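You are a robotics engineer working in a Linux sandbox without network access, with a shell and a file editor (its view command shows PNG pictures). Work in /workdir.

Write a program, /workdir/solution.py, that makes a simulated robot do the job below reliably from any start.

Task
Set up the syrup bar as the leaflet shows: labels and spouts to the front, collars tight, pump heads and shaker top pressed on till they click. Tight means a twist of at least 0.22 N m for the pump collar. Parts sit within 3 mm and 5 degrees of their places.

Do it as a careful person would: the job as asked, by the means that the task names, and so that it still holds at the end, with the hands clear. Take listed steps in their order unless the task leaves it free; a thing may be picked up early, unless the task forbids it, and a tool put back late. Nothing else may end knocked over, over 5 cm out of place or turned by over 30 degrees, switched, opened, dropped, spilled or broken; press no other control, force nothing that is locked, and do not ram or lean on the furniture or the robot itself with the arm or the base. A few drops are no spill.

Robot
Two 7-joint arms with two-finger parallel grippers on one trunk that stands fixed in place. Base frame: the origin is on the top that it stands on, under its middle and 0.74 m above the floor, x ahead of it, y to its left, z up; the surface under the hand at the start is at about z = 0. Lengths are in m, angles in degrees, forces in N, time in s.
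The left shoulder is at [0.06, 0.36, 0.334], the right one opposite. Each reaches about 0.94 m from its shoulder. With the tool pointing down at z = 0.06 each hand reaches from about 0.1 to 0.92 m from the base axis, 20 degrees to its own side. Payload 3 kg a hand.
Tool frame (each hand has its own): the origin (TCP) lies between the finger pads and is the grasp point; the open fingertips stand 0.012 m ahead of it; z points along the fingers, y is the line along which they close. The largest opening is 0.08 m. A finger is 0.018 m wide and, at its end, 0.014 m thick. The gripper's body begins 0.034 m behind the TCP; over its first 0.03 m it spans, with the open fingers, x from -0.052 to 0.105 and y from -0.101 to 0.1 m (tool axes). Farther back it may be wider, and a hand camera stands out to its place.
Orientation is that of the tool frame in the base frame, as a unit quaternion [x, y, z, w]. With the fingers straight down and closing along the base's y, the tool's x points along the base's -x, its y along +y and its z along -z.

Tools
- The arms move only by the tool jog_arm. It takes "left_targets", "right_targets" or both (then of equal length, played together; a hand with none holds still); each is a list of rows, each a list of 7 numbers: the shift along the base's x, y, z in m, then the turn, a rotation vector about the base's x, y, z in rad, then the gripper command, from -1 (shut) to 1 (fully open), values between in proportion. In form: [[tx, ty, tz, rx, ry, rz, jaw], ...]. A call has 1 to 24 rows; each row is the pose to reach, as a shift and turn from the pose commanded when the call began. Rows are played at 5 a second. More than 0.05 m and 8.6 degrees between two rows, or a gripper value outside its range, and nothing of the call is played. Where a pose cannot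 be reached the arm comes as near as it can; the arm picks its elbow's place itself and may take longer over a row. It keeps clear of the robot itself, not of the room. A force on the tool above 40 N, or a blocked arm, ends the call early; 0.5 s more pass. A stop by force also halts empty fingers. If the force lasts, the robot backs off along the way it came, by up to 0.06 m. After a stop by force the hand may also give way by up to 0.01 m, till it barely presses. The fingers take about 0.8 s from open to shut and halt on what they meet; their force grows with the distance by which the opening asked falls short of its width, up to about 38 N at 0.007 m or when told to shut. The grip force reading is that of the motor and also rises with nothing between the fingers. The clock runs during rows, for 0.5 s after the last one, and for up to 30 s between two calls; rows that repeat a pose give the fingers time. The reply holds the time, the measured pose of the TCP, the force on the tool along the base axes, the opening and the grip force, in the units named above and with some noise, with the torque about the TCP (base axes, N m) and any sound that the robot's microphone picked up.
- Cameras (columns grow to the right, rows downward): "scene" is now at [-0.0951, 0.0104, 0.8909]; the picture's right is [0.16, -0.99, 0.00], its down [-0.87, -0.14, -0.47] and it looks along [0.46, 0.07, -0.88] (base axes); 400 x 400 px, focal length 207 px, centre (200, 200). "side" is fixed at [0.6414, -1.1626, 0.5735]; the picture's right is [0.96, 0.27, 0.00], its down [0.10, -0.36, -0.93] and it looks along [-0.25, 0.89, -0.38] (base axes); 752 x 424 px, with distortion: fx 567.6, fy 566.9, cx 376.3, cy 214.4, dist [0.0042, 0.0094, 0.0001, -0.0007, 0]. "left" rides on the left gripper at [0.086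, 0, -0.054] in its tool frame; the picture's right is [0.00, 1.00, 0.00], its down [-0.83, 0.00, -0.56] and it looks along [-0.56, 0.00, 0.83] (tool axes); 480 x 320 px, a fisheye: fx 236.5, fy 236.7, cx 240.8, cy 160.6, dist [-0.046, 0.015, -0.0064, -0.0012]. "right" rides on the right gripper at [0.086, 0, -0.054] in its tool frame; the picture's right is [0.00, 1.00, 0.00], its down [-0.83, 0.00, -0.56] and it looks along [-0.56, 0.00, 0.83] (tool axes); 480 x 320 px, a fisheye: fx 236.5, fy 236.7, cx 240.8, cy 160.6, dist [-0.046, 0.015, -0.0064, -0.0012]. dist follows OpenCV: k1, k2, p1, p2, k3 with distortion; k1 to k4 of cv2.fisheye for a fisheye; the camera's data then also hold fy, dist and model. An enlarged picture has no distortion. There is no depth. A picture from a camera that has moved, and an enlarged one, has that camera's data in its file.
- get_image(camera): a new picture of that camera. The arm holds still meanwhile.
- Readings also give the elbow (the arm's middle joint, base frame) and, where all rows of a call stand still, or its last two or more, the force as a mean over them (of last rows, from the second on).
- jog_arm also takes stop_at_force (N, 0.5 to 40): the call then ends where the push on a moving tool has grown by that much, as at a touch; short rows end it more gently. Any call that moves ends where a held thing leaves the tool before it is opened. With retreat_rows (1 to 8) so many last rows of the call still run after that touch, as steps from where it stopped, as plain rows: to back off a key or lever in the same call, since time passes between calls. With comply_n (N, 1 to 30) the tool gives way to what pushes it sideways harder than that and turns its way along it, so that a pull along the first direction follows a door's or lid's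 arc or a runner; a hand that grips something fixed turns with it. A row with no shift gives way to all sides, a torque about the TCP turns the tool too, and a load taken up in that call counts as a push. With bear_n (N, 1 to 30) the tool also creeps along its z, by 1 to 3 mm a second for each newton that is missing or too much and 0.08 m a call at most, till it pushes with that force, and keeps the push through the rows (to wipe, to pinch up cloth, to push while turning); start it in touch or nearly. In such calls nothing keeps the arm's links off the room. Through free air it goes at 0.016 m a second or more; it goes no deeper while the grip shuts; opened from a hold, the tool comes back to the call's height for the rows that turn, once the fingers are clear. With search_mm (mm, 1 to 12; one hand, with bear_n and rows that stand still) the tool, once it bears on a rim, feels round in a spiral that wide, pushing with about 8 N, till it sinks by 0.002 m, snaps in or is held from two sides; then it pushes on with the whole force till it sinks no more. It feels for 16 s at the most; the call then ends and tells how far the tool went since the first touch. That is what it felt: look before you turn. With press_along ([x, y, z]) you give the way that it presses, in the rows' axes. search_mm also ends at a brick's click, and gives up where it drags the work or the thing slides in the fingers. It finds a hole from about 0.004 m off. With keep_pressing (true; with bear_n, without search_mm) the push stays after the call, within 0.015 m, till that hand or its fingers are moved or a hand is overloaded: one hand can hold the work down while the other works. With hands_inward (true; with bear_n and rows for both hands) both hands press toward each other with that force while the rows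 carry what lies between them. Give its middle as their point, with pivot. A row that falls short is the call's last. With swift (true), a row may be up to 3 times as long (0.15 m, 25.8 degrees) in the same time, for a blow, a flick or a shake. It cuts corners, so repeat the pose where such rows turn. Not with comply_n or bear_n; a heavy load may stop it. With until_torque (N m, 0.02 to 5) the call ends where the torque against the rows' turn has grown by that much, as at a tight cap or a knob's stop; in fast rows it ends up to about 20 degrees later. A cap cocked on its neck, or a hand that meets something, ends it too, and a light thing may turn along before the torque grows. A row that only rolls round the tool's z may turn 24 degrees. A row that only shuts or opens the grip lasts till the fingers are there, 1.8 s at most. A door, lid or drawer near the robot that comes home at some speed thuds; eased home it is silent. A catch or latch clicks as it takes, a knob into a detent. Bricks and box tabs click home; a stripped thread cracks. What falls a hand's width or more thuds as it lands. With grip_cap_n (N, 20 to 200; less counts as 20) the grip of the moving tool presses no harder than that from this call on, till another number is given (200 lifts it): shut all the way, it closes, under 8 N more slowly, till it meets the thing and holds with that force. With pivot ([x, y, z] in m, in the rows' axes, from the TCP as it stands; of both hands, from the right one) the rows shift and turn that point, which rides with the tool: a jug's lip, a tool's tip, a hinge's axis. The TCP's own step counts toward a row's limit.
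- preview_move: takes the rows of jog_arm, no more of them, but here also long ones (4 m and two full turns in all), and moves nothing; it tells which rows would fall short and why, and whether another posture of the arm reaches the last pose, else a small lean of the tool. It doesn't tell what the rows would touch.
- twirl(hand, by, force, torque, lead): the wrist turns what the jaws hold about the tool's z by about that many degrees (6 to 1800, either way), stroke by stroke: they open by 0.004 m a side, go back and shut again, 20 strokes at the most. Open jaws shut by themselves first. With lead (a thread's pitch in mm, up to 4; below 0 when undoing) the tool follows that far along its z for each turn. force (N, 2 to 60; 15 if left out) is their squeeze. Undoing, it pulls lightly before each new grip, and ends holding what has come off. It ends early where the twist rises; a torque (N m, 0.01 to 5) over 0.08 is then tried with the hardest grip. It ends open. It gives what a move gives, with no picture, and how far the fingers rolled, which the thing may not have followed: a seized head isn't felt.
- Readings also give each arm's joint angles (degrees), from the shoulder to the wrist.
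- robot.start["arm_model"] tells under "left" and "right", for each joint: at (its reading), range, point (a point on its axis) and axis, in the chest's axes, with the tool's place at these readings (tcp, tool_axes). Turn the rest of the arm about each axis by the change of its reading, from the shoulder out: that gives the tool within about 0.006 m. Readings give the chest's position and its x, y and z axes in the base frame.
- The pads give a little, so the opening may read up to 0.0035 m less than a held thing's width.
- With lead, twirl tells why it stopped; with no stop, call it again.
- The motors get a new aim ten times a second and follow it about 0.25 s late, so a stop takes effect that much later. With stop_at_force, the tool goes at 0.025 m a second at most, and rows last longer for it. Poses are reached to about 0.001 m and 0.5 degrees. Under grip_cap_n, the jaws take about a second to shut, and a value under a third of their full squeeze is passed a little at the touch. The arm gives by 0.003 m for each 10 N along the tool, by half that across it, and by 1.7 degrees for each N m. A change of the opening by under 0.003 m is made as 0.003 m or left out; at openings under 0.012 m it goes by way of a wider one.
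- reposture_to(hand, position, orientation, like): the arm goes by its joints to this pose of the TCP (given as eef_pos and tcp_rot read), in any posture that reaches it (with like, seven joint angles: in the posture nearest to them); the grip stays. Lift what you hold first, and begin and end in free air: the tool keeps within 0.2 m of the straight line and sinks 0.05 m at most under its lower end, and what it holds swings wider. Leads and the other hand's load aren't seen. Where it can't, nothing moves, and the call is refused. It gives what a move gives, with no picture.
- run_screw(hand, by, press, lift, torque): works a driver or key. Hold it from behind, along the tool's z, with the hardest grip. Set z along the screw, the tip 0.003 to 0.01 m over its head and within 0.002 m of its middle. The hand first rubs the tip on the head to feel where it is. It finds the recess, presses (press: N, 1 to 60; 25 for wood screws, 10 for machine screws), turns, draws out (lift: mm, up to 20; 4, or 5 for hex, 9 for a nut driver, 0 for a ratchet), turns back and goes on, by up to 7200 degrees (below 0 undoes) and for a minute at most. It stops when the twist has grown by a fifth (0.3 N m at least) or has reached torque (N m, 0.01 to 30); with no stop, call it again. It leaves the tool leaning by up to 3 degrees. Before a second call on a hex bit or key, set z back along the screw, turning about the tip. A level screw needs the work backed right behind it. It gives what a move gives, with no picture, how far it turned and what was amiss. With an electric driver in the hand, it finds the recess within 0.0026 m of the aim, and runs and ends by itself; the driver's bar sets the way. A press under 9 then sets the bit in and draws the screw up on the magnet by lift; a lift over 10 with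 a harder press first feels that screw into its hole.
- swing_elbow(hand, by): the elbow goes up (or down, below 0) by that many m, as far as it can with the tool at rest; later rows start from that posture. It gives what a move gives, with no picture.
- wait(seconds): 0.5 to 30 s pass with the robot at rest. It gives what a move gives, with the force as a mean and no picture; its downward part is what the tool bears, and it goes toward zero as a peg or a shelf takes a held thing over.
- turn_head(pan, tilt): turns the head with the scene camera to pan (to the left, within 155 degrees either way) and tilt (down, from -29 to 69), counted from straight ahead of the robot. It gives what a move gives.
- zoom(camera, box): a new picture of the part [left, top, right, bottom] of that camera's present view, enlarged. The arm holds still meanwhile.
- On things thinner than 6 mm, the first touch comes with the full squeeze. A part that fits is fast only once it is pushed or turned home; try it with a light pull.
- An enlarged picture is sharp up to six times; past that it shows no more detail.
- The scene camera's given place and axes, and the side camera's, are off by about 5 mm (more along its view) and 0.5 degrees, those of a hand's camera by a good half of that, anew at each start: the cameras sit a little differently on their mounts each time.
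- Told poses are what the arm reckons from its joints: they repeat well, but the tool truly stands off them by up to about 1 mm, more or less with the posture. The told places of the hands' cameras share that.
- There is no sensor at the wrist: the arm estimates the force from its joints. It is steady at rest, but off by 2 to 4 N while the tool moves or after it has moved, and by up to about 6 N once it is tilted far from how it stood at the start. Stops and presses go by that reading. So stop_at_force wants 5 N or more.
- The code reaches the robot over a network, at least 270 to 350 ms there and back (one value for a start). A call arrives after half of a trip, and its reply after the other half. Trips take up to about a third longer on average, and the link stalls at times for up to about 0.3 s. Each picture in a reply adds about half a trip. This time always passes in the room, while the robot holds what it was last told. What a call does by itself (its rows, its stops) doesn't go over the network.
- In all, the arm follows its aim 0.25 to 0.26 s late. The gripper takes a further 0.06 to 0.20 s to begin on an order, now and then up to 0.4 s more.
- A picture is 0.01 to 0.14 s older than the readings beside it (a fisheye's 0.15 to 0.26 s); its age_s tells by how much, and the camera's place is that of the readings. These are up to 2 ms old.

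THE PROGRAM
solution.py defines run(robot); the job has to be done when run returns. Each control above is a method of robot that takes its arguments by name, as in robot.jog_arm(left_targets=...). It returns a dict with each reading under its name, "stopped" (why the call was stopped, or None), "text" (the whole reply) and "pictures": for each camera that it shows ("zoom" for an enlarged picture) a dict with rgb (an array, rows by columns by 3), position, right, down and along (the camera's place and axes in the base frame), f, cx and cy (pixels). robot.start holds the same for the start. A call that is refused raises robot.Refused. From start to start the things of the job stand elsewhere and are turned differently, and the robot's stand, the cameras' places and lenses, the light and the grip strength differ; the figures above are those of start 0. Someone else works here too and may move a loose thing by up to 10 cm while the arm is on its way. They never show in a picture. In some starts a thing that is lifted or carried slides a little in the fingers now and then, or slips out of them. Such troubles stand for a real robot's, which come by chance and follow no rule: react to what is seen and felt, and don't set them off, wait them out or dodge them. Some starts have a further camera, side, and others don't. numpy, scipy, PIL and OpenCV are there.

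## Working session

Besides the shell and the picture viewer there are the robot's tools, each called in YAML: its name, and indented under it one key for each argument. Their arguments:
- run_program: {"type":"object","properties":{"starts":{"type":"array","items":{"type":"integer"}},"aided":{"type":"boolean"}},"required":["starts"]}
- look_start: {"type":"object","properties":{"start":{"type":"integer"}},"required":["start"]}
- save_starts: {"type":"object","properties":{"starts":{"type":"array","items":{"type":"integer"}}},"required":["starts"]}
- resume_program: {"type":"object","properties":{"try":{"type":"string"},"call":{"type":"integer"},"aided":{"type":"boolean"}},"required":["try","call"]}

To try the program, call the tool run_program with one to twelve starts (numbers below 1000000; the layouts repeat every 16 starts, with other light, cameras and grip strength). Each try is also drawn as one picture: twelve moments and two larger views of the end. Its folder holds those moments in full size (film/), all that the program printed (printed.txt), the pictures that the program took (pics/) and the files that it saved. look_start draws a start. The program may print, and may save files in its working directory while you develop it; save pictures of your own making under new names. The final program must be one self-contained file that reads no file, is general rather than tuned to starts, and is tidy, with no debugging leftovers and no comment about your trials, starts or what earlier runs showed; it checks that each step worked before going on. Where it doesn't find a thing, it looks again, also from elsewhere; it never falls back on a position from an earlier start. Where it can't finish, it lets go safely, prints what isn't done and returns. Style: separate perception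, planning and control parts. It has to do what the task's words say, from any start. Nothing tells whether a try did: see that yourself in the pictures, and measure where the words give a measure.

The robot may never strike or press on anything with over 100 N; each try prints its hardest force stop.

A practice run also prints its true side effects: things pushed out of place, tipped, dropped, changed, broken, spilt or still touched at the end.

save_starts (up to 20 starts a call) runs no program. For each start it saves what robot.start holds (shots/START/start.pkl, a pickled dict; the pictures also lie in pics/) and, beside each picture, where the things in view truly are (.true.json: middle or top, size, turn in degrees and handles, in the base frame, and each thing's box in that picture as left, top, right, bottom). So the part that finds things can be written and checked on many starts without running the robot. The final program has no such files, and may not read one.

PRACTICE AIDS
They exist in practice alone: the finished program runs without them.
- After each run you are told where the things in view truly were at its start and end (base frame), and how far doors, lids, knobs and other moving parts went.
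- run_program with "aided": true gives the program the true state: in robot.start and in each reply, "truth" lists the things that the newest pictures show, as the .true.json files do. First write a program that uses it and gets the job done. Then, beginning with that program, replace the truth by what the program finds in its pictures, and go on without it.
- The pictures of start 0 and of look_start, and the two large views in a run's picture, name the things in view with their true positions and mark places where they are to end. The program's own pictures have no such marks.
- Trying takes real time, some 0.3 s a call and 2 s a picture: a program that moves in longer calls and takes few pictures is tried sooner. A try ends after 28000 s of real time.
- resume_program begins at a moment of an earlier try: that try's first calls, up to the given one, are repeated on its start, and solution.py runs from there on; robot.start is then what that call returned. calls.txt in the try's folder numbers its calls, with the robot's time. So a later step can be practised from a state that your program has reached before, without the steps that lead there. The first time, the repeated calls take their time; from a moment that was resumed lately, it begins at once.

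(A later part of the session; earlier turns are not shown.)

```bash
cd /workdir; python3 dev/chk.py 036; ls runs/036_start149 runs/036_start149/pics | head -80
```

```text
144 1467s worst 1.6mm 1deg snaps 5 tight 4 thuds 0 spiral 0 | The syrup bar is set up. | bad fits #529 in hand 4.9
145 1550s worst 2.0mm 2deg snaps 5 tight 4 thuds 0 spiral 1 | collar of the chocolate flask: the pump collar is not where it was; The syrup bar is set up. 
146 1458s worst 1.9mm 2deg snaps 5 tight 4 thuds 0 spiral 0 | drip trough: the drip trough is not where it was; The syrup bar is set up. 
147 1499s worst 1.9mm 2deg snaps 5 tight 4 thuds 0 spiral 1 | sprinkle shaker: the sprinkle shaker is not where it was; The syrup bar is set up. 
148 1405s worst 1.4mm 2deg snaps 5 tight 4 thuds 0 spiral 0 | The syrup bar is set up. 
149 211s worst 637.6mm 145deg snaps 0 tight 0 thuds 0 spiral 2 | drip trough: the drip trough does not go in x2; drip trough: there is no way to get there x8; Stopped: the drip trough could not be fitted.; Not done, or not confirmed: drip trough, cake batter flask, chocolate flask, raspberry flask, mint flask, pump of the cake batter flask, pump of the chocolate flask, pump of the raspberry flask, pump of the mint flask, collar of the cake batter flask, collar of the chocolate flask, collar of the raspberry flask, collar of the mint flask, head of the cake batter flask, head of the chocolate flask, head of the raspberry flask, head of the mint flask, sprink OFF drip trough [-29.5   5.7   6. ] 0deg tilt 0 OFF cake batter syrup flask [-139.9   37.6  -15.5] 86deg tilt 0 OFF pump [230.8  73.2 -29. ] 0deg tilt 0 OFF chocolate syrup flask [-441.7  111.6  -15.5] 98deg tilt 0 OFF pump [281.5  58.3 -29. ] 0deg tilt 0 OFF raspberry syrup flask [-394.8  101.4  -15.5] 46deg tilt 0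 OFF pump [331.3  44.4 -29. ] 0deg tilt 0 OFF mint syrup flask [-143.  -196.4  -15.5] 145deg tilt 0 OFF pump [381.   30.5 -29. ] 0deg tilt 0 OFF sprinkle shaker [-615.5 -165.4  -16. ] 0deg tilt 0 OFF pump collar [ 119.3 -238.9 -138. ] 0deg tilt 0 OFF pump head [ 180.1  -59.5 -179.5] 78deg tilt 0 OFF pump collar [  91.3 -179.4 -138. ] 0deg tilt 0 OFF pump head [ 275.4  -40.1 -179.5] 69deg tilt 0 OFF pump collar [ 321.4 -178.5 -138. ] 0deg tilt 0 | bad fits #49 re drip trough 28.4 #58 in hand 28.8 #61 in hand 28.6 #69 in hand 28.7 #72 in hand 28.2
150 1559s worst 1.5mm 1deg snaps 5 tight 4 thuds 0 spiral 1 | mint flask: the label of the mint flask is not to be seen; The syrup bar is set up. | bad fits #568 in hand 4.1 #574 sure pump head 8.1 #578 sure pump head 11.1 #582 sure pump head 10.8 #585 sure pump head 11.5
151 1501s worst 1.8mm 1deg snaps 5 tight 4 thuds 0 spiral 0 | The syrup bar is set up. 
152 1330s worst 1.5mm 2deg snaps 5 tight 4 thuds 0 spiral 0 | The syrup bar is set up. 
153 1625s worst 1.1mm 1deg snaps 5 tight 4 thuds 0 spiral 0 | cake batter flask: the hand did not get through x2; sprinkle shaker: the hand did not get through; sprinkle shaker: the sprinkle shaker is not where it was; The syrup bar is set up. | bad fits #163 e batter flask 4.9 #252 measure pump 4.7 #598 inkle shaker#0 12.0
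154 1726s worst 2.2mm 2deg snaps 5 tight 4 thuds 0 spiral 0 | pump of the mint flask: the pump is not seen in the hand; The syrup bar is set up. | bad fits #310 in hand 4.1 #410 in hand 4.5
155 1386s worst 1.9mm 1deg snaps 5 tight 4 thuds 0 spiral 1 | The syrup bar is set up. 
runs/036_start149:
calls.txt
cp_39.pkl
end.pkl
end.png
film
film.png
fits.pkl
log.txt
pics
pics.pkl
printed.txt
solution.py

runs/036_start149/pics:
000_left.json
000_left.png
000_right.json
000_right.png
000_scene.json
000_scene.png
000_side.json
000_side.png
005_zoom.json
005_zoom.png
006_zoom.json
006_zoom.png
007_zoom.json
007_zoom.png
008_zoom.json
008_zoom.png
009_zoom.json
009_zoom.png
010_zoom.json
010_zoom.png
011_zoom.json
011_zoom.png
012_zoom.json
012_zoom.png
017_zoom.json
017_zoom.png
021_zoom.json
021_zoom.png
029_zoom.json
029_zoom.png
033_zoom.json
033_zoom.png
037_zoom.json
037_zoom.png
038_zoom.json
038_zoom.png
039_zoom.json
039_zoom.png
040_zoom.json
040_zoom.png
041_zoom.json
041_zoom.png
042_zoom.json
042_zoom.png
043_zoom.json
043_zoom.png
044_zoom.json
044_zoom.png
050_zoom.json
050_zoom.png
055_zoom.json
055_zoom.png
059_zoom.json
059_zoom.png
063_zoom.json
063_zoom.png
073_zoom.json
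073_zoom.png
077_zoom.json
077_zoom.png
087_zoom.json
087_zoom.png
090_zoom.json
090_zoom.png
111_scene.json
```

```bash
cd /workdir; cat runs/036_start149/printed.txt | head -50; cat runs/036_start149/log.txt | cut -c1-220 | head -220
```

```text
Stopped: the drip trough could not be fitted.
Not done, or not confirmed: drip trough, cake batter flask, chocolate flask, raspberry flask, mint flask, pump of the cake batter flask, pump of the chocolate flask, pump of the raspberry flask, pump of the mint flask, collar of the cake batter flask, collar of the chocolate flask, collar of the raspberry flask, collar of the mint flask, head of the cake batter flask, head of the chocolate flask, head of the raspberry flask, head of the mint flask, sprinkle shaker, shaker top.
#1 reposture_to  r  t 3.3 p [0.4231, -0.3604, 0.8426] F [-0.1, 0.7, 1.4] T [-0.1, -0.03, -0.3] w 0.0799 0.0 q [6.6, -10.3, -4.7, 50.3, -1.4, 119.8, 0.7] dq 7 
#2 reposture_to  l  t 6.8 p [0.3892, 0.2059, 0.8425] F [-0.1, -1.5, -0.7] T [0.19, -0.15, 0.03] w 0.0799 0.0 q [21.1, -10.0, 2.6, 49.9, 1.2, 120.0, -0.3] dq 4 
#3 turn_head {'pan': 0, 'tilt': 62} r  t 8.2 p [0.4235, -0.3601, 0.8424] F [0.5, 0.4, 1.6] T [-0.09, 0.02, -0.27] w 0.0799 0.0  
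#4 zoom {'camera': 'scene', 'box': [48, 124, 124, 200]}
#5 zoom {'camera': 'scene', 'box': [124, 124, 200, 200]}
#6 zoom {'camera': 'scene', 'box': [200, 124, 276, 200]}
#7 zoom {'camera': 'scene', 'box': [276, 124, 352, 200]}
#8 zoom {'camera': 'scene', 'box': [48, 200, 124, 276]}
#9 zoom {'camera': 'scene', 'box': [124, 200, 200, 276]}
#10 zoom {'camera': 'scene', 'box': [200, 200, 276, 276]}
#11 zoom {'camera': 'scene', 'box': [276, 200, 352, 276]}
   #11 found stand [371. -41.   0.] ERR [-9.2  8.8  0. ] yaw -1.0 tilt 0.0/0
#12 reposture_to  l  t 27.1 p [0.3709, -0.0414, 0.2599] F [0.7, -2.0, 0.7] T [0.19, 0.02, 0.0] w 0.0799 0.1 q [-0.9, -2.7, 52.9, 132.0, 2.9, 49.7, -19.8] dq 5 
#13 reposture_to  l  t 28.4 p [0.3705, -0.0417, 0.1997] F [0.3, -2.6, 1.0] T [0.35, 0.1, 0.16] w 0.0799 0.0 q [0.2, 7.1, 52.0, 134.5, -8.5, 41.7, -11.4] dq 4 
#14 zoom {'camera': 'left', 'box': [133, 44, 347, 258]}
#15 jog_arm  l d=[0. 0. 0.] r90.0 j=1.00 n=12 t 33.9 p [0.371, -0.0411, 0.2001] F [-0.4, -1.3, 0.1] T [0.13, -0.21, -0.04] w 0.0799 0.0  
#16 jog_arm  l d=[0. 0. 0.] r90.0 j=1.00 n=12 t 37.1 p [0.3707, -0.0411, 0.2] F [0.2, -2.7, 0.3] T [0.36, -0.17, -0.01] w 0.0799 0.0  
#17 zoom {'camera': 'left', 'box': [133, 44, 347, 258]}
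   calibrated left ERR [-0.4  0.5  0. ] yaw -0.2 tilt 0.0/0
#18 reposture_to  l  t 41.5 p [0.3712, -0.0413, 0.4002] F [0.8, -2.6, 0.4] T [0.18, -0.08, -0.15] w 0.0799 0.0 q [-47.7, 31.1, 112.3, 117.2, -29.1, 77.6, -175.1] dq 3 
#19 reposture_to  l  t 46.6 p [0.3891, 0.2068, 0.8419] F [0.1, -0.3, -1.3] T [0.07, -0.05, -0.03] w 0.0799 0.0 q [20.5, -10.5, 3.1, 50.7, 1.1, 119.6, -0.5] dq 4 
#20 reposture_to  r  t 50.1 p [0.3793, -0.0495, 0.3298] F [0.2, 0.0, 0.7] T [-0.09, 0.06, -0.08] w 0.0799 0.1 q [-3.5, -24.6, 44.3, 137.2, 19.2, 62.3, -82.0] dq 2 
#21 reposture_to  r  t 51.7 p [0.3803, -0.0492, 0.1996] F [0.2, 1.2, -0.2] T [-0.18, -0.01, -0.09] w 0.0799 0.0 q [-7.7, -8.0, 52.6, 146.3, 9.9, 39.0, -73.8] dq 3 
#22 zoom {'camera': 'right', 'box': [133, 44, 347, 258]}
#23 jog_arm  r d=[ 0.  0. -0.] r90.0 j=1.00 n=12 t 56.4 p [0.3793, -0.0498, 0.2001] F [0.4, 0.5, 0.1] T [-0.05, 0.07, -0.17] w 0.0799 0.1  
#24 jog_arm  r d=[0. 0. 0.] r90.0 j=1.00 n=12 t 59.6 p [0.3798, -0.0496, 0.2003] F [1.3, -1.0, 0.2] T [0.19, 0.07, -0.09] w 0.0799 0.1  
#25 zoom {'camera': 'right', 'box': [133, 44, 347, 258]}
   calibrated right ERR [ 0.4 -0.3  0. ] yaw -0.5 tilt 0.0/0
#26 reposture_to  r  t 62.9 p [0.3795, -0.0495, 0.3302] F [-0.6, 1.5, 0.3] T [-0.16, -0.07, -0.09] w 0.0799 0.0 q [-20.6, -34.4, 58.1, 135.8, 31.2, 67.8, 88.6] dq 1 
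#27 reposture_to  r  t 66.4 p [0.4235, -0.3604, 0.8425] F [-0.5, 0.6, 1.6] T [-0.14, -0.11, -0.14] w 0.0799 0.0 q [-5.1, -10.3, 3.4, 50.4, 1.3, 119.7, -0.8] dq 5 
#28 zoom {'camera': 'scene', 'box': [48, 124, 124, 200]}
#29 zoom {'camera': 'scene', 'box': [124, 124, 200, 200]}
#30 zoom {'camera': 'scene', 'box': [200, 124, 276, 200]}
#31 zoom {'camera': 'scene', 'box': [276, 124, 352, 200]}
#32 zoom {'camera': 'scene', 'box': [48, 200, 124, 276]}
#33 zoom {'camera': 'scene', 'box': [124, 200, 200, 276]}
#34 zoom {'camera': 'scene', 'box': [200, 200, 276, 276]}
#35 zoom {'camera': 'scene', 'box': [276, 200, 352, 276]}
   calibrated scene ERR [ 0.3 -0.3  0. ] yaw -0.5 tilt 0.0/0
   #35 found rack [ 462. -433.    0.] 
   #35 found cake batter flask [439. 245.   0.] ERR [ 2.7  1.  -0.5] yaw -0.7 tilt 0.0/0
   #35 found chocolate flask [509. 472.   0.] ERR [ 2.9  1.5 -0.5] yaw 0.5 tilt 0.0/0
   #35 found raspberry flask [501. 349.   0.] ERR [ 2.7  1.  -0.5] yaw -1.4 tilt 0.0/0
   #35 found mint flask [209.  12.   0.] ERR [ 1.   0.5 -0.5] yaw -0.5 tilt 0.0/0
   #35 found sprinkle shaker [231. 415.   0.] ERR [1.4 2.7 0. ] yaw 0.0 tilt 0.0/0
   #35 found drip trough [509.  28.   0.] ERR [0.9 1.1 0. ] yaw -0.1 tilt 0.0/0
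   #35 found pump collar [ 168. -250.    0.] ERR [-0.4 -1.6 -0.5] yaw 0.0 tilt 0.0/0
   #35 found pump collar [ 226. -220.    0.] ERR [-0.7 -1.  -0.5] yaw 0.0 tilt 0.0/0
   #35 found pump collar [ 350. -534.    0.] 
   #35 found pump head [ 355. -384.    0.] ERR [-0.8 -1.9 -0.5] yaw -0.3 tilt 0.0/0
   #35 found pump head [ 331. -288.    0.] ERR [-0.9 -2.1 -0.5] yaw -0.5 tilt 0.0/0
   #35 found pump head [237. 296.   0.] 
   #35 found pump head [220. 192.   0.] 
   #35 found shaker top [ 234. -132.    0.] 
#36 reposture_to  r  t 93.7 p [0.3583, -0.1513, 0.8417] F [0.6, 0.4, -1.3] T [-0.08, -0.1, -0.09] w 0.0799 0.1 q [35.1, -9.7, 0.0, 49.6, -0.1, 120.3, 0.0] dq 0 
#37 reposture_to  l  t 96.6 p [0.5644, -0.2031, 0.4413] F [1.5, -3.0, -0.2] T [0.39, 0.08, -0.02] w 0.0799 0.0 q [33.6, 41.5, 28.4, 46.9, -17.5, 87.1, -8.1] dq 2 
#38 reposture_to  l  t 98.8 p [0.2614, -0.3991, 0.2038] F [-0.8, -2.8, 0.9] T [0.29, -0.11, 0.08] w 0.0799 0.1 q [49.5, 68.7, 60.1, 50.0, -54.6, 82.7, -58.6] dq 4 
#39 zoom {'camera': 'left', 'box': [127, 47, 349, 269]}
   #39 found pump collar [ 232. -449.    0.] ERR [-0.3 -0.  -0.5] yaw 0.0 tilt 0.0/0
== drip trough
CHECKPOINT 39  cpu 39 real 218
area [[-0.02, 0.8040000000000005], [-0.85, 0.6120000000000014]]
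   stand [380.37 -50.31   0.01] -90  ERR [ 0.4 -0.3  0. ] yaw -0.5 tilt 0.0/0
   leaflet [574.3  -74.15   0.08] -90  
   rack [ 461.64 -432.69    0.  ] 75  
   pump [ 441.45 -508.03    6.  ] 75  ERR [-0.6 -3.   0. ] yaw 0.0 tilt 0.0/0
   pump [ 454.91 -457.8     6.  ] 75  ERR [-0.1 -2.8  0. ] yaw 0.0 tilt 0.0/0
   pump [ 468.38 -407.57    6.  ] 75  ERR [ 0.4 -2.6  0. ] yaw 0.0 tilt 0.0/0
   pump [ 481.84 -357.35    6.  ] 75  ERR [-0.2 -3.3  0. ] yaw 0.0 tilt 0.0/0
   cake batter flask [438.7  245.02   0.  ] 4 {3: 0.0} ERR [ 2.7  1.  -0.5] yaw -0.7 tilt 0.0/0
   chocolate flask [508.9  472.47   0.  ] -6 {0: 0.0, 3: 0.01} ERR [ 2.9  1.5 -0.5] yaw 0.5 tilt 0.0/0
   raspberry flask [500.73 349.03   0.  ] 44 {3: 0.0} ERR [ 2.7  1.  -0.5] yaw -1.4 tilt 0.0/0
   mint flask [208.96  11.54   0.  ] 33 {3: 0.0} ERR [ 1.   0.5 -0.5] yaw -0.5 tilt 0.0/0
   sprinkle shaker [231.42 414.69   0.  ] 0  ERR [1.4 2.7 0. ] yaw 0.0 tilt 0.0/0
   drip trough [508.94  28.11   0.  ] 81  ERR [0.9 1.1 0. ] yaw -0.1 tilt 0.0/0
   pump collar [ 167.55 -249.62    0.  ] 0  ERR [-0.4 -1.6 -0.5] yaw 0.0 tilt 0.0/0
   pump collar [ 226.28 -219.98    0.  ] 0  ERR [-0.7 -1.  -0.5] yaw 0.0 tilt 0.0/0
   pump collar [ 350.39 -533.72    0.  ] 0  
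   pump head [ 355.33 -383.66    0.  ] -20  ERR [-0.8 -1.9 -0.5] yaw -0.3 tilt 0.0/0
   pump head [ 331.18 -288.04    0.  ] -12  ERR [-0.9 -2.1 -0.5] yaw -0.5 tilt 0.0/0
   pump head [237.21 296.41   0.  ] 4  
   pump head [219.62 191.75   0.  ] -80  
   shaker top [ 234.19 -131.89    0.  ] 56  
   pump collar [ 231.7  -449.04    0.  ] 0  ERR [-0.3 -0.  -0.5] yaw 0.0 tilt 0.0/0
#40 reposture_to  r  t 106.8 p [0.4234, -0.3606, 0.8419] F [1.0, 0.1, 0.0] T [-0.13, 0.15, -0.04] w 0.0799 0.0 q [1.3, -9.9, -0.9, 49.9, -0.4, 120.1, 0.0] dq 1 
#41 reposture_to  l  t 110.1 p [0.4662, 0.0523, 0.3648] F [1.3, -2.9, -1.3] T [0.26, -0.12, -0.03] w 0.0799 0.0 q [28.9, -8.0, 7.9, 122.8, 1.3, 65.0, 7.0] dq 3 
#42 reposture_to  l  t 111.8 p [0.4667, 0.0516, 0.1644] F [1.4, -3.4, 2.2] T [0.32, -0.17, 0.14] w 0.0799 0.1 q [28.5, 8.9, 8.6, 135.3, -2.3, 35.9, 10.0] dq 4 
#43 zoom {'camera': 'left', 'box': [102, 73, 395, 220]}
   #43 measure drip trough 0.68 331 moved [-1.7  0.   0.1] 0.2 ERR [-0.8  1.2  0.1] yaw 0.0 tilt 0.0/0
#44 reposture_to  l  t 115.2 p [0.4872, 0.0133, 0.0891] F [-0.6, -1.4, -0.3] T [0.17, -0.29, 0.11] w 0.0799 0.1 q [39.0, 26.4, 2.7, 120.2, -20.4, 43.6, -41.5] dq 1 
#45 jog_arm  l d=[0. 0. 0.] j=-0.55 n=1 t 116.8 p [0.4873, 0.0133, 0.0893] F [-0.7, -1.6, -0.1] T [0.17, -0.3, 0.09] w 0.0184 0.1  
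#46 zoom {'camera': 'left', 'box': [208, 5, 324, 314]}
   #46 measure drip trough 0.64 256 moved [ 0.3 -0.   0. ] 0.0 ERR [-0.5  1.1  0. ] yaw 0.1 tilt 0.0/0
   #47 TRUTH new place drip trough [0.517, 0.056, 0.01] -99.0 0
#47 jog_arm  l d=[ -0.6   5.1 -19.3] j=-0.55 n=1 t 118.7 p [0.4863, 0.0183, 0.0704] F [-1.6, -2.1, 1.5] T [0.1, -0.35, -0.04] w 0.0184 0.1  
#48 jog_arm {'stop_at_force': 10} l d=[  2.   12.8 -48.3] j=-0.55 n=3 t 121.5 p [0.4884, 0.0311, 0.022] F [0.3, -2.0, 0.4] T [0.07, -0.03, 0.04] w 0.0184 0.0  
#49 zoom {'camera': 'left', 'box': [214, 5, 369, 315]}
   #49 measure drip trough 0.42 125 moved [ 2.8 -0.5 -0.1] -1.5 ERR [ -6.7 -28.4  -0.1] yaw -1.5 tilt 0.0/0
#50 jog_arm  l d=[ 1.8 -0.  -0. ] r0.9 j=-0.55 n=1 t 123.3 p [0.4902, 0.0312, 0.0217] F [0.1, -1.0, 1.3] T [0.07, -0.13, -0.08] w 0.0184 0.0  
#51 jog_arm  l d=[ 0.8 -0.1  0.1] j=-0.55 n=1 t 124.4 p [0.4911, 0.0307, 0.0219] F [0.1, -2.3, 1.6] T [0.21, -0.2, -0.04] w 0.0184 0.0  
#52 jog_arm  l d=[0.2 0.2 0. ] j=-0.55 n=1 t 125.4 p [0.4908, 0.031, 0.0217] F [-0.9, -2.2, 1.5] T [0.21, -0.26, 0.02] w 0.0184 0.0  
#53 jog_arm  l d=[0.4 0.1 0.1] j=-0.55 n=1 t 126.5 p [0.4917, 0.0308, 0.022] F [-0.3, -2.0, 0.2] T [0.06, -0.09, -0.11] w 0.0184 0.0  
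#54 jog_arm  l d=[0. 0. 0.] j=-1.00 n=1 t 127.7 p [0.4916, 0.0309, 0.022] F [-0.1, -1.8, 0.5] T [0.04, -0.07, -0.07] w 0.0027 25.8  
#55 jog_arm  l d=[ 0.  0. 60.] j=-1.00 n=5 t 129.6 p [0.4914, 0.0314, 0.0817] F [-0.5, -2.5, -1.0] T [0.17, -0.15, 0.08] w 0.0027 26.3  
#56 reposture_to  l  t 130.9 p [0.4912, 0.0316, 0.1414] F [0.6, -0.9, -1.2] T [0.04, -0.05, 0.16] w 0.0027 26.3 q [36.2, 18.9, 4.2, 122.7, -19.6, 47.7, -45.8] dq 0 
#57 reposture_to  l  t 132.7 p [0.3274, -0.0132, 0.0733] F [-1.1, -1.8, -1.3] T [0.23, -0.33, -0.12] w 0.0027 26.0 q [49.0, 19.1, 6.7, 135.6, -16.7, 39.1, -19.6] dq 1 
#58 zoom {'camera': 'left', 'box': [206, 5, 410, 315]}
   #58 in hand 0.66 159 [ 0.2 -1.1 -0.5] [-0.1 -0.   0.1] ERR [ -0.8 -28.8   0.8] yaw -0.5 tilt 0.1/0 | before ERR [  0.3 -28.8   0.3] yaw -0.4 tilt 0.1/0
   #58 measure stand 0.77 292 moved [-1.2  1.1  0.1] 0.2 ERR [-0.8  0.8  0.1] yaw -0.3 tilt 0.0/0
#59 jog_arm  l d=[-0.2  0.9 -0.5] j=-1.00 n=1 t 135.4 p [0.3272, -0.0121, 0.0727] F [-0.2, -1.5, -0.6] T [0.17, -0.2, -0.02] w 0.0027 26.0  
#60 jog_arm {'stop_at_force': 8} l d=[  0.   0. -25.] j=-1.00 n=2 t 137.2 p [0.3275, -0.012, 0.0474] F [-0.3, -3.4, 0.2] T [0.27, -0.18, -0.1] w 0.0027 25.3  
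#61 zoom {'camera': 'left', 'box': [194, 5, 410, 315]}
   #61 in hand 0.62 160 [ 0.2  0.1 -0.7] [-0.1 -0.   0. ] ERR [ -0.6 -28.6   1.7] yaw -0.6 tilt 0.2/0 | before ERR [ -0.7 -28.6   0.9] yaw -0.5 tilt 0.1/0
   #61 measure stand 0.8 283 moved [0.5 0.3 0.4] 0.1 ERR [-0.3  1.1  0.4] yaw -0.2 tilt 0.0/0
#62 jog_arm  l d=[ 0.4  0.2 -0.7] j=-1.00 n=1 t 139.9 p [0.3274, -0.0118, 0.047] F [0.9, -1.5, -0.5] T [0.08, 0.08, -0.07] w 0.0027 26.2  
#63 jog_arm {'stop_at_force': 8} l d=[ 0.  0. -1.] j=-1.00 n=1 t 141.0 p [0.3274, -0.0119, 0.0456] F [0.5, -2.7, -1.5] T [0.09, 0.02, 0.11] w 0.0027 25.8  
#64 jog_arm  l d=[ 0.2 -0.   0.1] j=-1.00 n=1 t 142.0 p [0.3275, -0.0119, 0.0458] F [0.7, -2.6, -1.7] T [0.11, 0.01, 0.14] w 0.0027 26.2  
#65 jog_arm {'stop_at_force': 7} l d=[  0.    0.  -16.2] j=-1.00 n=9 t 144.0 p [0.3275, -0.0118, 0.0403] F [-1.2, -2.6, -1.0] T [0.27, -0.15, -0.02] w 0.0027 26.2  stopped in row 6 (left hand): the force on the tool chan
#66 jog_arm {'stop_at_force': 11} l d=[  0.    0.  -13.1] j=-1.00 n=7 t 145.6 p [0.3275, -0.0117, 0.0403] F [-1.3, -4.2, -2.3] T [0.15, -0.17, -0.11] w 0.0027 25.9  stopped in row 4 (left hand): the force on the tool cha
#67 jog_arm {'bear_n': 12, 'search_mm': 4, 'press_along': [0, 0, -1]} l d=[0. 0. 0.] j=-1.00 n=3 t 163.0 p [0.3266, -0.0038, 0.0402] F [-12.1, -3.8, 7.8] T [0.04, -0.13, 0.15] w 0.0027 25.9  the left tool went since the 
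!! drip trough: the drip trough does not go in
#68 jog_arm  l d=[ 1.2 -8.1 31.6] r1.8 j=-1.00 n=2 t 164.3 p [0.3313, -0.0104, 0.0692] F [-0.8, -4.9, -0.9] T [0.39, -0.32, 0.03] w 0.0027 26.1  
#69 zoom {'camera': 'left', 'box': [197, 5, 410, 315]}
   #69 in hand 0.63 164 [-0.1  0.2  0.2] [ 0.  -0.  -0.2] ERR [  0.4 -28.7   1.2] yaw 0.3 tilt 0.2/0 | before ERR [  0.2 -28.7   1.5] yaw 0.1 tilt 0.2/0
   #69 measure stand 0.78 304 moved [-1.2  0.1  0.2] 0.2 ERR [-0.5  1.2  0.2] yaw -0.1 tilt 0.0/0
#70 jog_arm  l d=[-5.1 -1.5  2.8] j=-1.00 n=1 t 167.1 p [0.3266, -0.0111, 0.0723] F [-0.5, -1.7, 0.1] T [0.06, -0.15, 0.07] w 0.0027 25.7  
#71 jog_arm {'stop_at_force': 8} l d=[  0.   0. -25.] j=-1.00 n=2 t 169.0 p [0.3265, -0.0119, 0.0468] F [-1.2, -1.3, -2.3] T [0.1, -0.26, -0.04] w 0.0027 26.1  
#72 zoom {'camera': 'left', 'box': [195, 5, 410, 315]}
   #72 in hand 0.61 157 [ 0.2 -0.3 -0.4] [-0.1 -0.   0.1] ERR [ -0.6 -28.2   1.3] yaw 0.1 tilt 0.2/0 | before ERR [ -0.4 -28.2   0.8] yaw 0.3 tilt 0.2/0
   #72 measure stand 0.8 291 moved [-0.  -0.1  0.3] 0.1 ERR [-0.6  1.1  0.3] yaw 0.0 tilt 0.0/0
#73 jog_arm  l d=[ 0.2 -0.2 -0.4] j=-1.00 n=1 t 171.6 p [0.3266, -0.0119, 0.0466] F [-1.1, -1.4, -2.3] T [0.16, -0.26, -0.03] w 0.0027 25.9  
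#74 jog_arm {'stop_at_force': 8} l d=[ 0.  0. -1.] j=-1.00 n=1 t 172.6 p [0.3262, -0.0119, 0.0458] F [-1.1, -1.9, -2.3] T [0.17, -0.23, -0.02] w 0.0027 26.4  
#75 jog_arm  l d=[ 0.1 -0.1 -0.1] j=-1.00 n=1 t 173.7 p [0.3262, -0.0118, 0.0458] F [-0.9, -1.7, -2.3] T [0.14, -0.25, -0.01] w 0.0027 26.0  
#76 jog_arm  l d=[ 0.1 -0.2 -0.1] j=-1.00 n=1 t 174.7 p [0.3269, -0.0123, 0.045] F [-2.7, -0.6, -0.3] T [-0.02, -0.6, -0.21] w 0.0027 25.9  
#77 jog_arm  l d=[-0.3  0.1  0.4] j=-1.00 n=1 t 175.9 p [0.3271, -0.0122, 0.0454] F [-1.7, -0.4, -0.7] T [-0.28, -0.51, -0.12] w 0.0027 26.3  
#78 jog_arm  l d=[-0.4  0.1  0.1] j=-1.00 n=1 t 176.9 p [0.3258, -0.0124, 0.0462] F [0.2, -0.5, -2.8] T [-0.05, -0.23, 0.09] w 0.0027 25.7  
#79 jog_arm  l d=[ 0.4  0.2 -0.4] j=-1.00 n=1 t 178.0 p [0.3269, -0.0121, 0.0456] F [0.7, 0.1, -3.3] T [-0.05, -0.13, 0.06] w 0.0027 25.8  
#80 jog_arm {'stop_at_force': 7} l d=[  0.    0.  -16.2] j=-1.00 n=9 t 179.7 p [0.3266, -0.0121, 0.0423] F [-0.4, -0.8, -0.8] T [0.09, -0.29, -0.05] w 0.0027 26.5  stopped in row 4 (left hand): the force on the tool chan
#81 jog_arm {'stop_at_force': 11} l d=[  0.    0.  -15.3] j=-1.00 n=8 t 181.5 p [0.3264, -0.0124, 0.0401] F [1.0, -2.5, -1.1] T [0.19, -0.16, 0.04] w 0.0027 25.5  stopped in row 5 (left hand): the force on the tool chang
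#82 jog_arm {'bear_n': 12, 'search_mm': 4, 'press_along': [0, 0, -1]} l d=[0. 0. 0.] j=-1.00 n=3 t 199.0 p [0.3261, -0.007, 0.0397] F [-14.5, -1.7, 9.0] T [0.32, -0.23, 0.04] w 0.0027 25.7  the left tool went since the f
!! drip trough: the drip trough does not go in
#83 jog_arm  l d=[ 0.3 -5.1 31.9] r1.2 j=-1.00 n=2 t 200.2 p [0.3311, -0.0102, 0.0697] F [-2.4, -0.8, -1.9] T [-0.01, -0.49, 0.02] w 0.0027 26.4  
!! drip trough: there is no way to get there
!! drip trough: there is no way to get there
!! drip trough: there is no way to get there
!! drip trough: there is no way to get there
!! drip trough: there is no way to get there
!! drip trough: there is no way to get there
!! drip trough: there is no way to get there
!! drip trough: there is no way to get there
!! Stopped: the drip trough could not be fitted.
#84 jog_arm {'stop_at_force': 7} l d=[  0.    0.  -69.7] j=-1.00 n=4 t 203.1 p [0.3311, -0.0115, 0.0429] F [-2.3, -1.8, 0.7] T [0.33, -0.4, 0.2] w 0.0027 26.1  stopped in row 2 (left hand): the force on the tool changed 
#85 jog_arm  l d=[0. 0. 0.] j=-0.55 n=1 t 204.3 p [0.3311, -0.0115, 0.0428] F [-1.9, -1.9, -0.4] T [0.26, -0.43, 0.18] w 0.0178 0.0  
#86 jog_arm  l d=[ -0.1 -18.2  67.6] j=-0.55 n=4 t 206.0 p [0.3314, -0.0292, 0.11] F [-0.4, 0.3, -1.4] T [-0.08, -0.29, -0.07] w 0.0178 0.0  
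#87 reposture_to  l  t 207.5 p [0.3321, -0.0293, 0.24] F [-0.4, -0.4, -1.4] T [0.0, -0.27, -0.11] w 0.0178 0.0 q [44.8, 1.2, 12.9, 129.6, -9.3, 62.2, -25.4] dq 1 
#88 reposture_to  l  t 210.8 p [0.3893, 0.2067, 0.8423] F [0.9, -0.2, -0.9] T [0.12, -0.08, -0.1] w 0.0178 0.0 q [26.1, -10.2, -0.8, 50.3, -0.1, 119.8, 0.2] dq 1 
!! Not done, or not confirmed: drip trough, cake batter flask, chocolate flask, raspberry flask, mint flask, pump of the cake batter flask, pump of the chocolate flask, pump of the raspberry flask, pump of the mint flask
#89 get_image {'camera': 'scene'}
#90 zoom {'camera': 'scene', 'box': [154, 139, 258, 243]}
REAL 322 cpu 51
```

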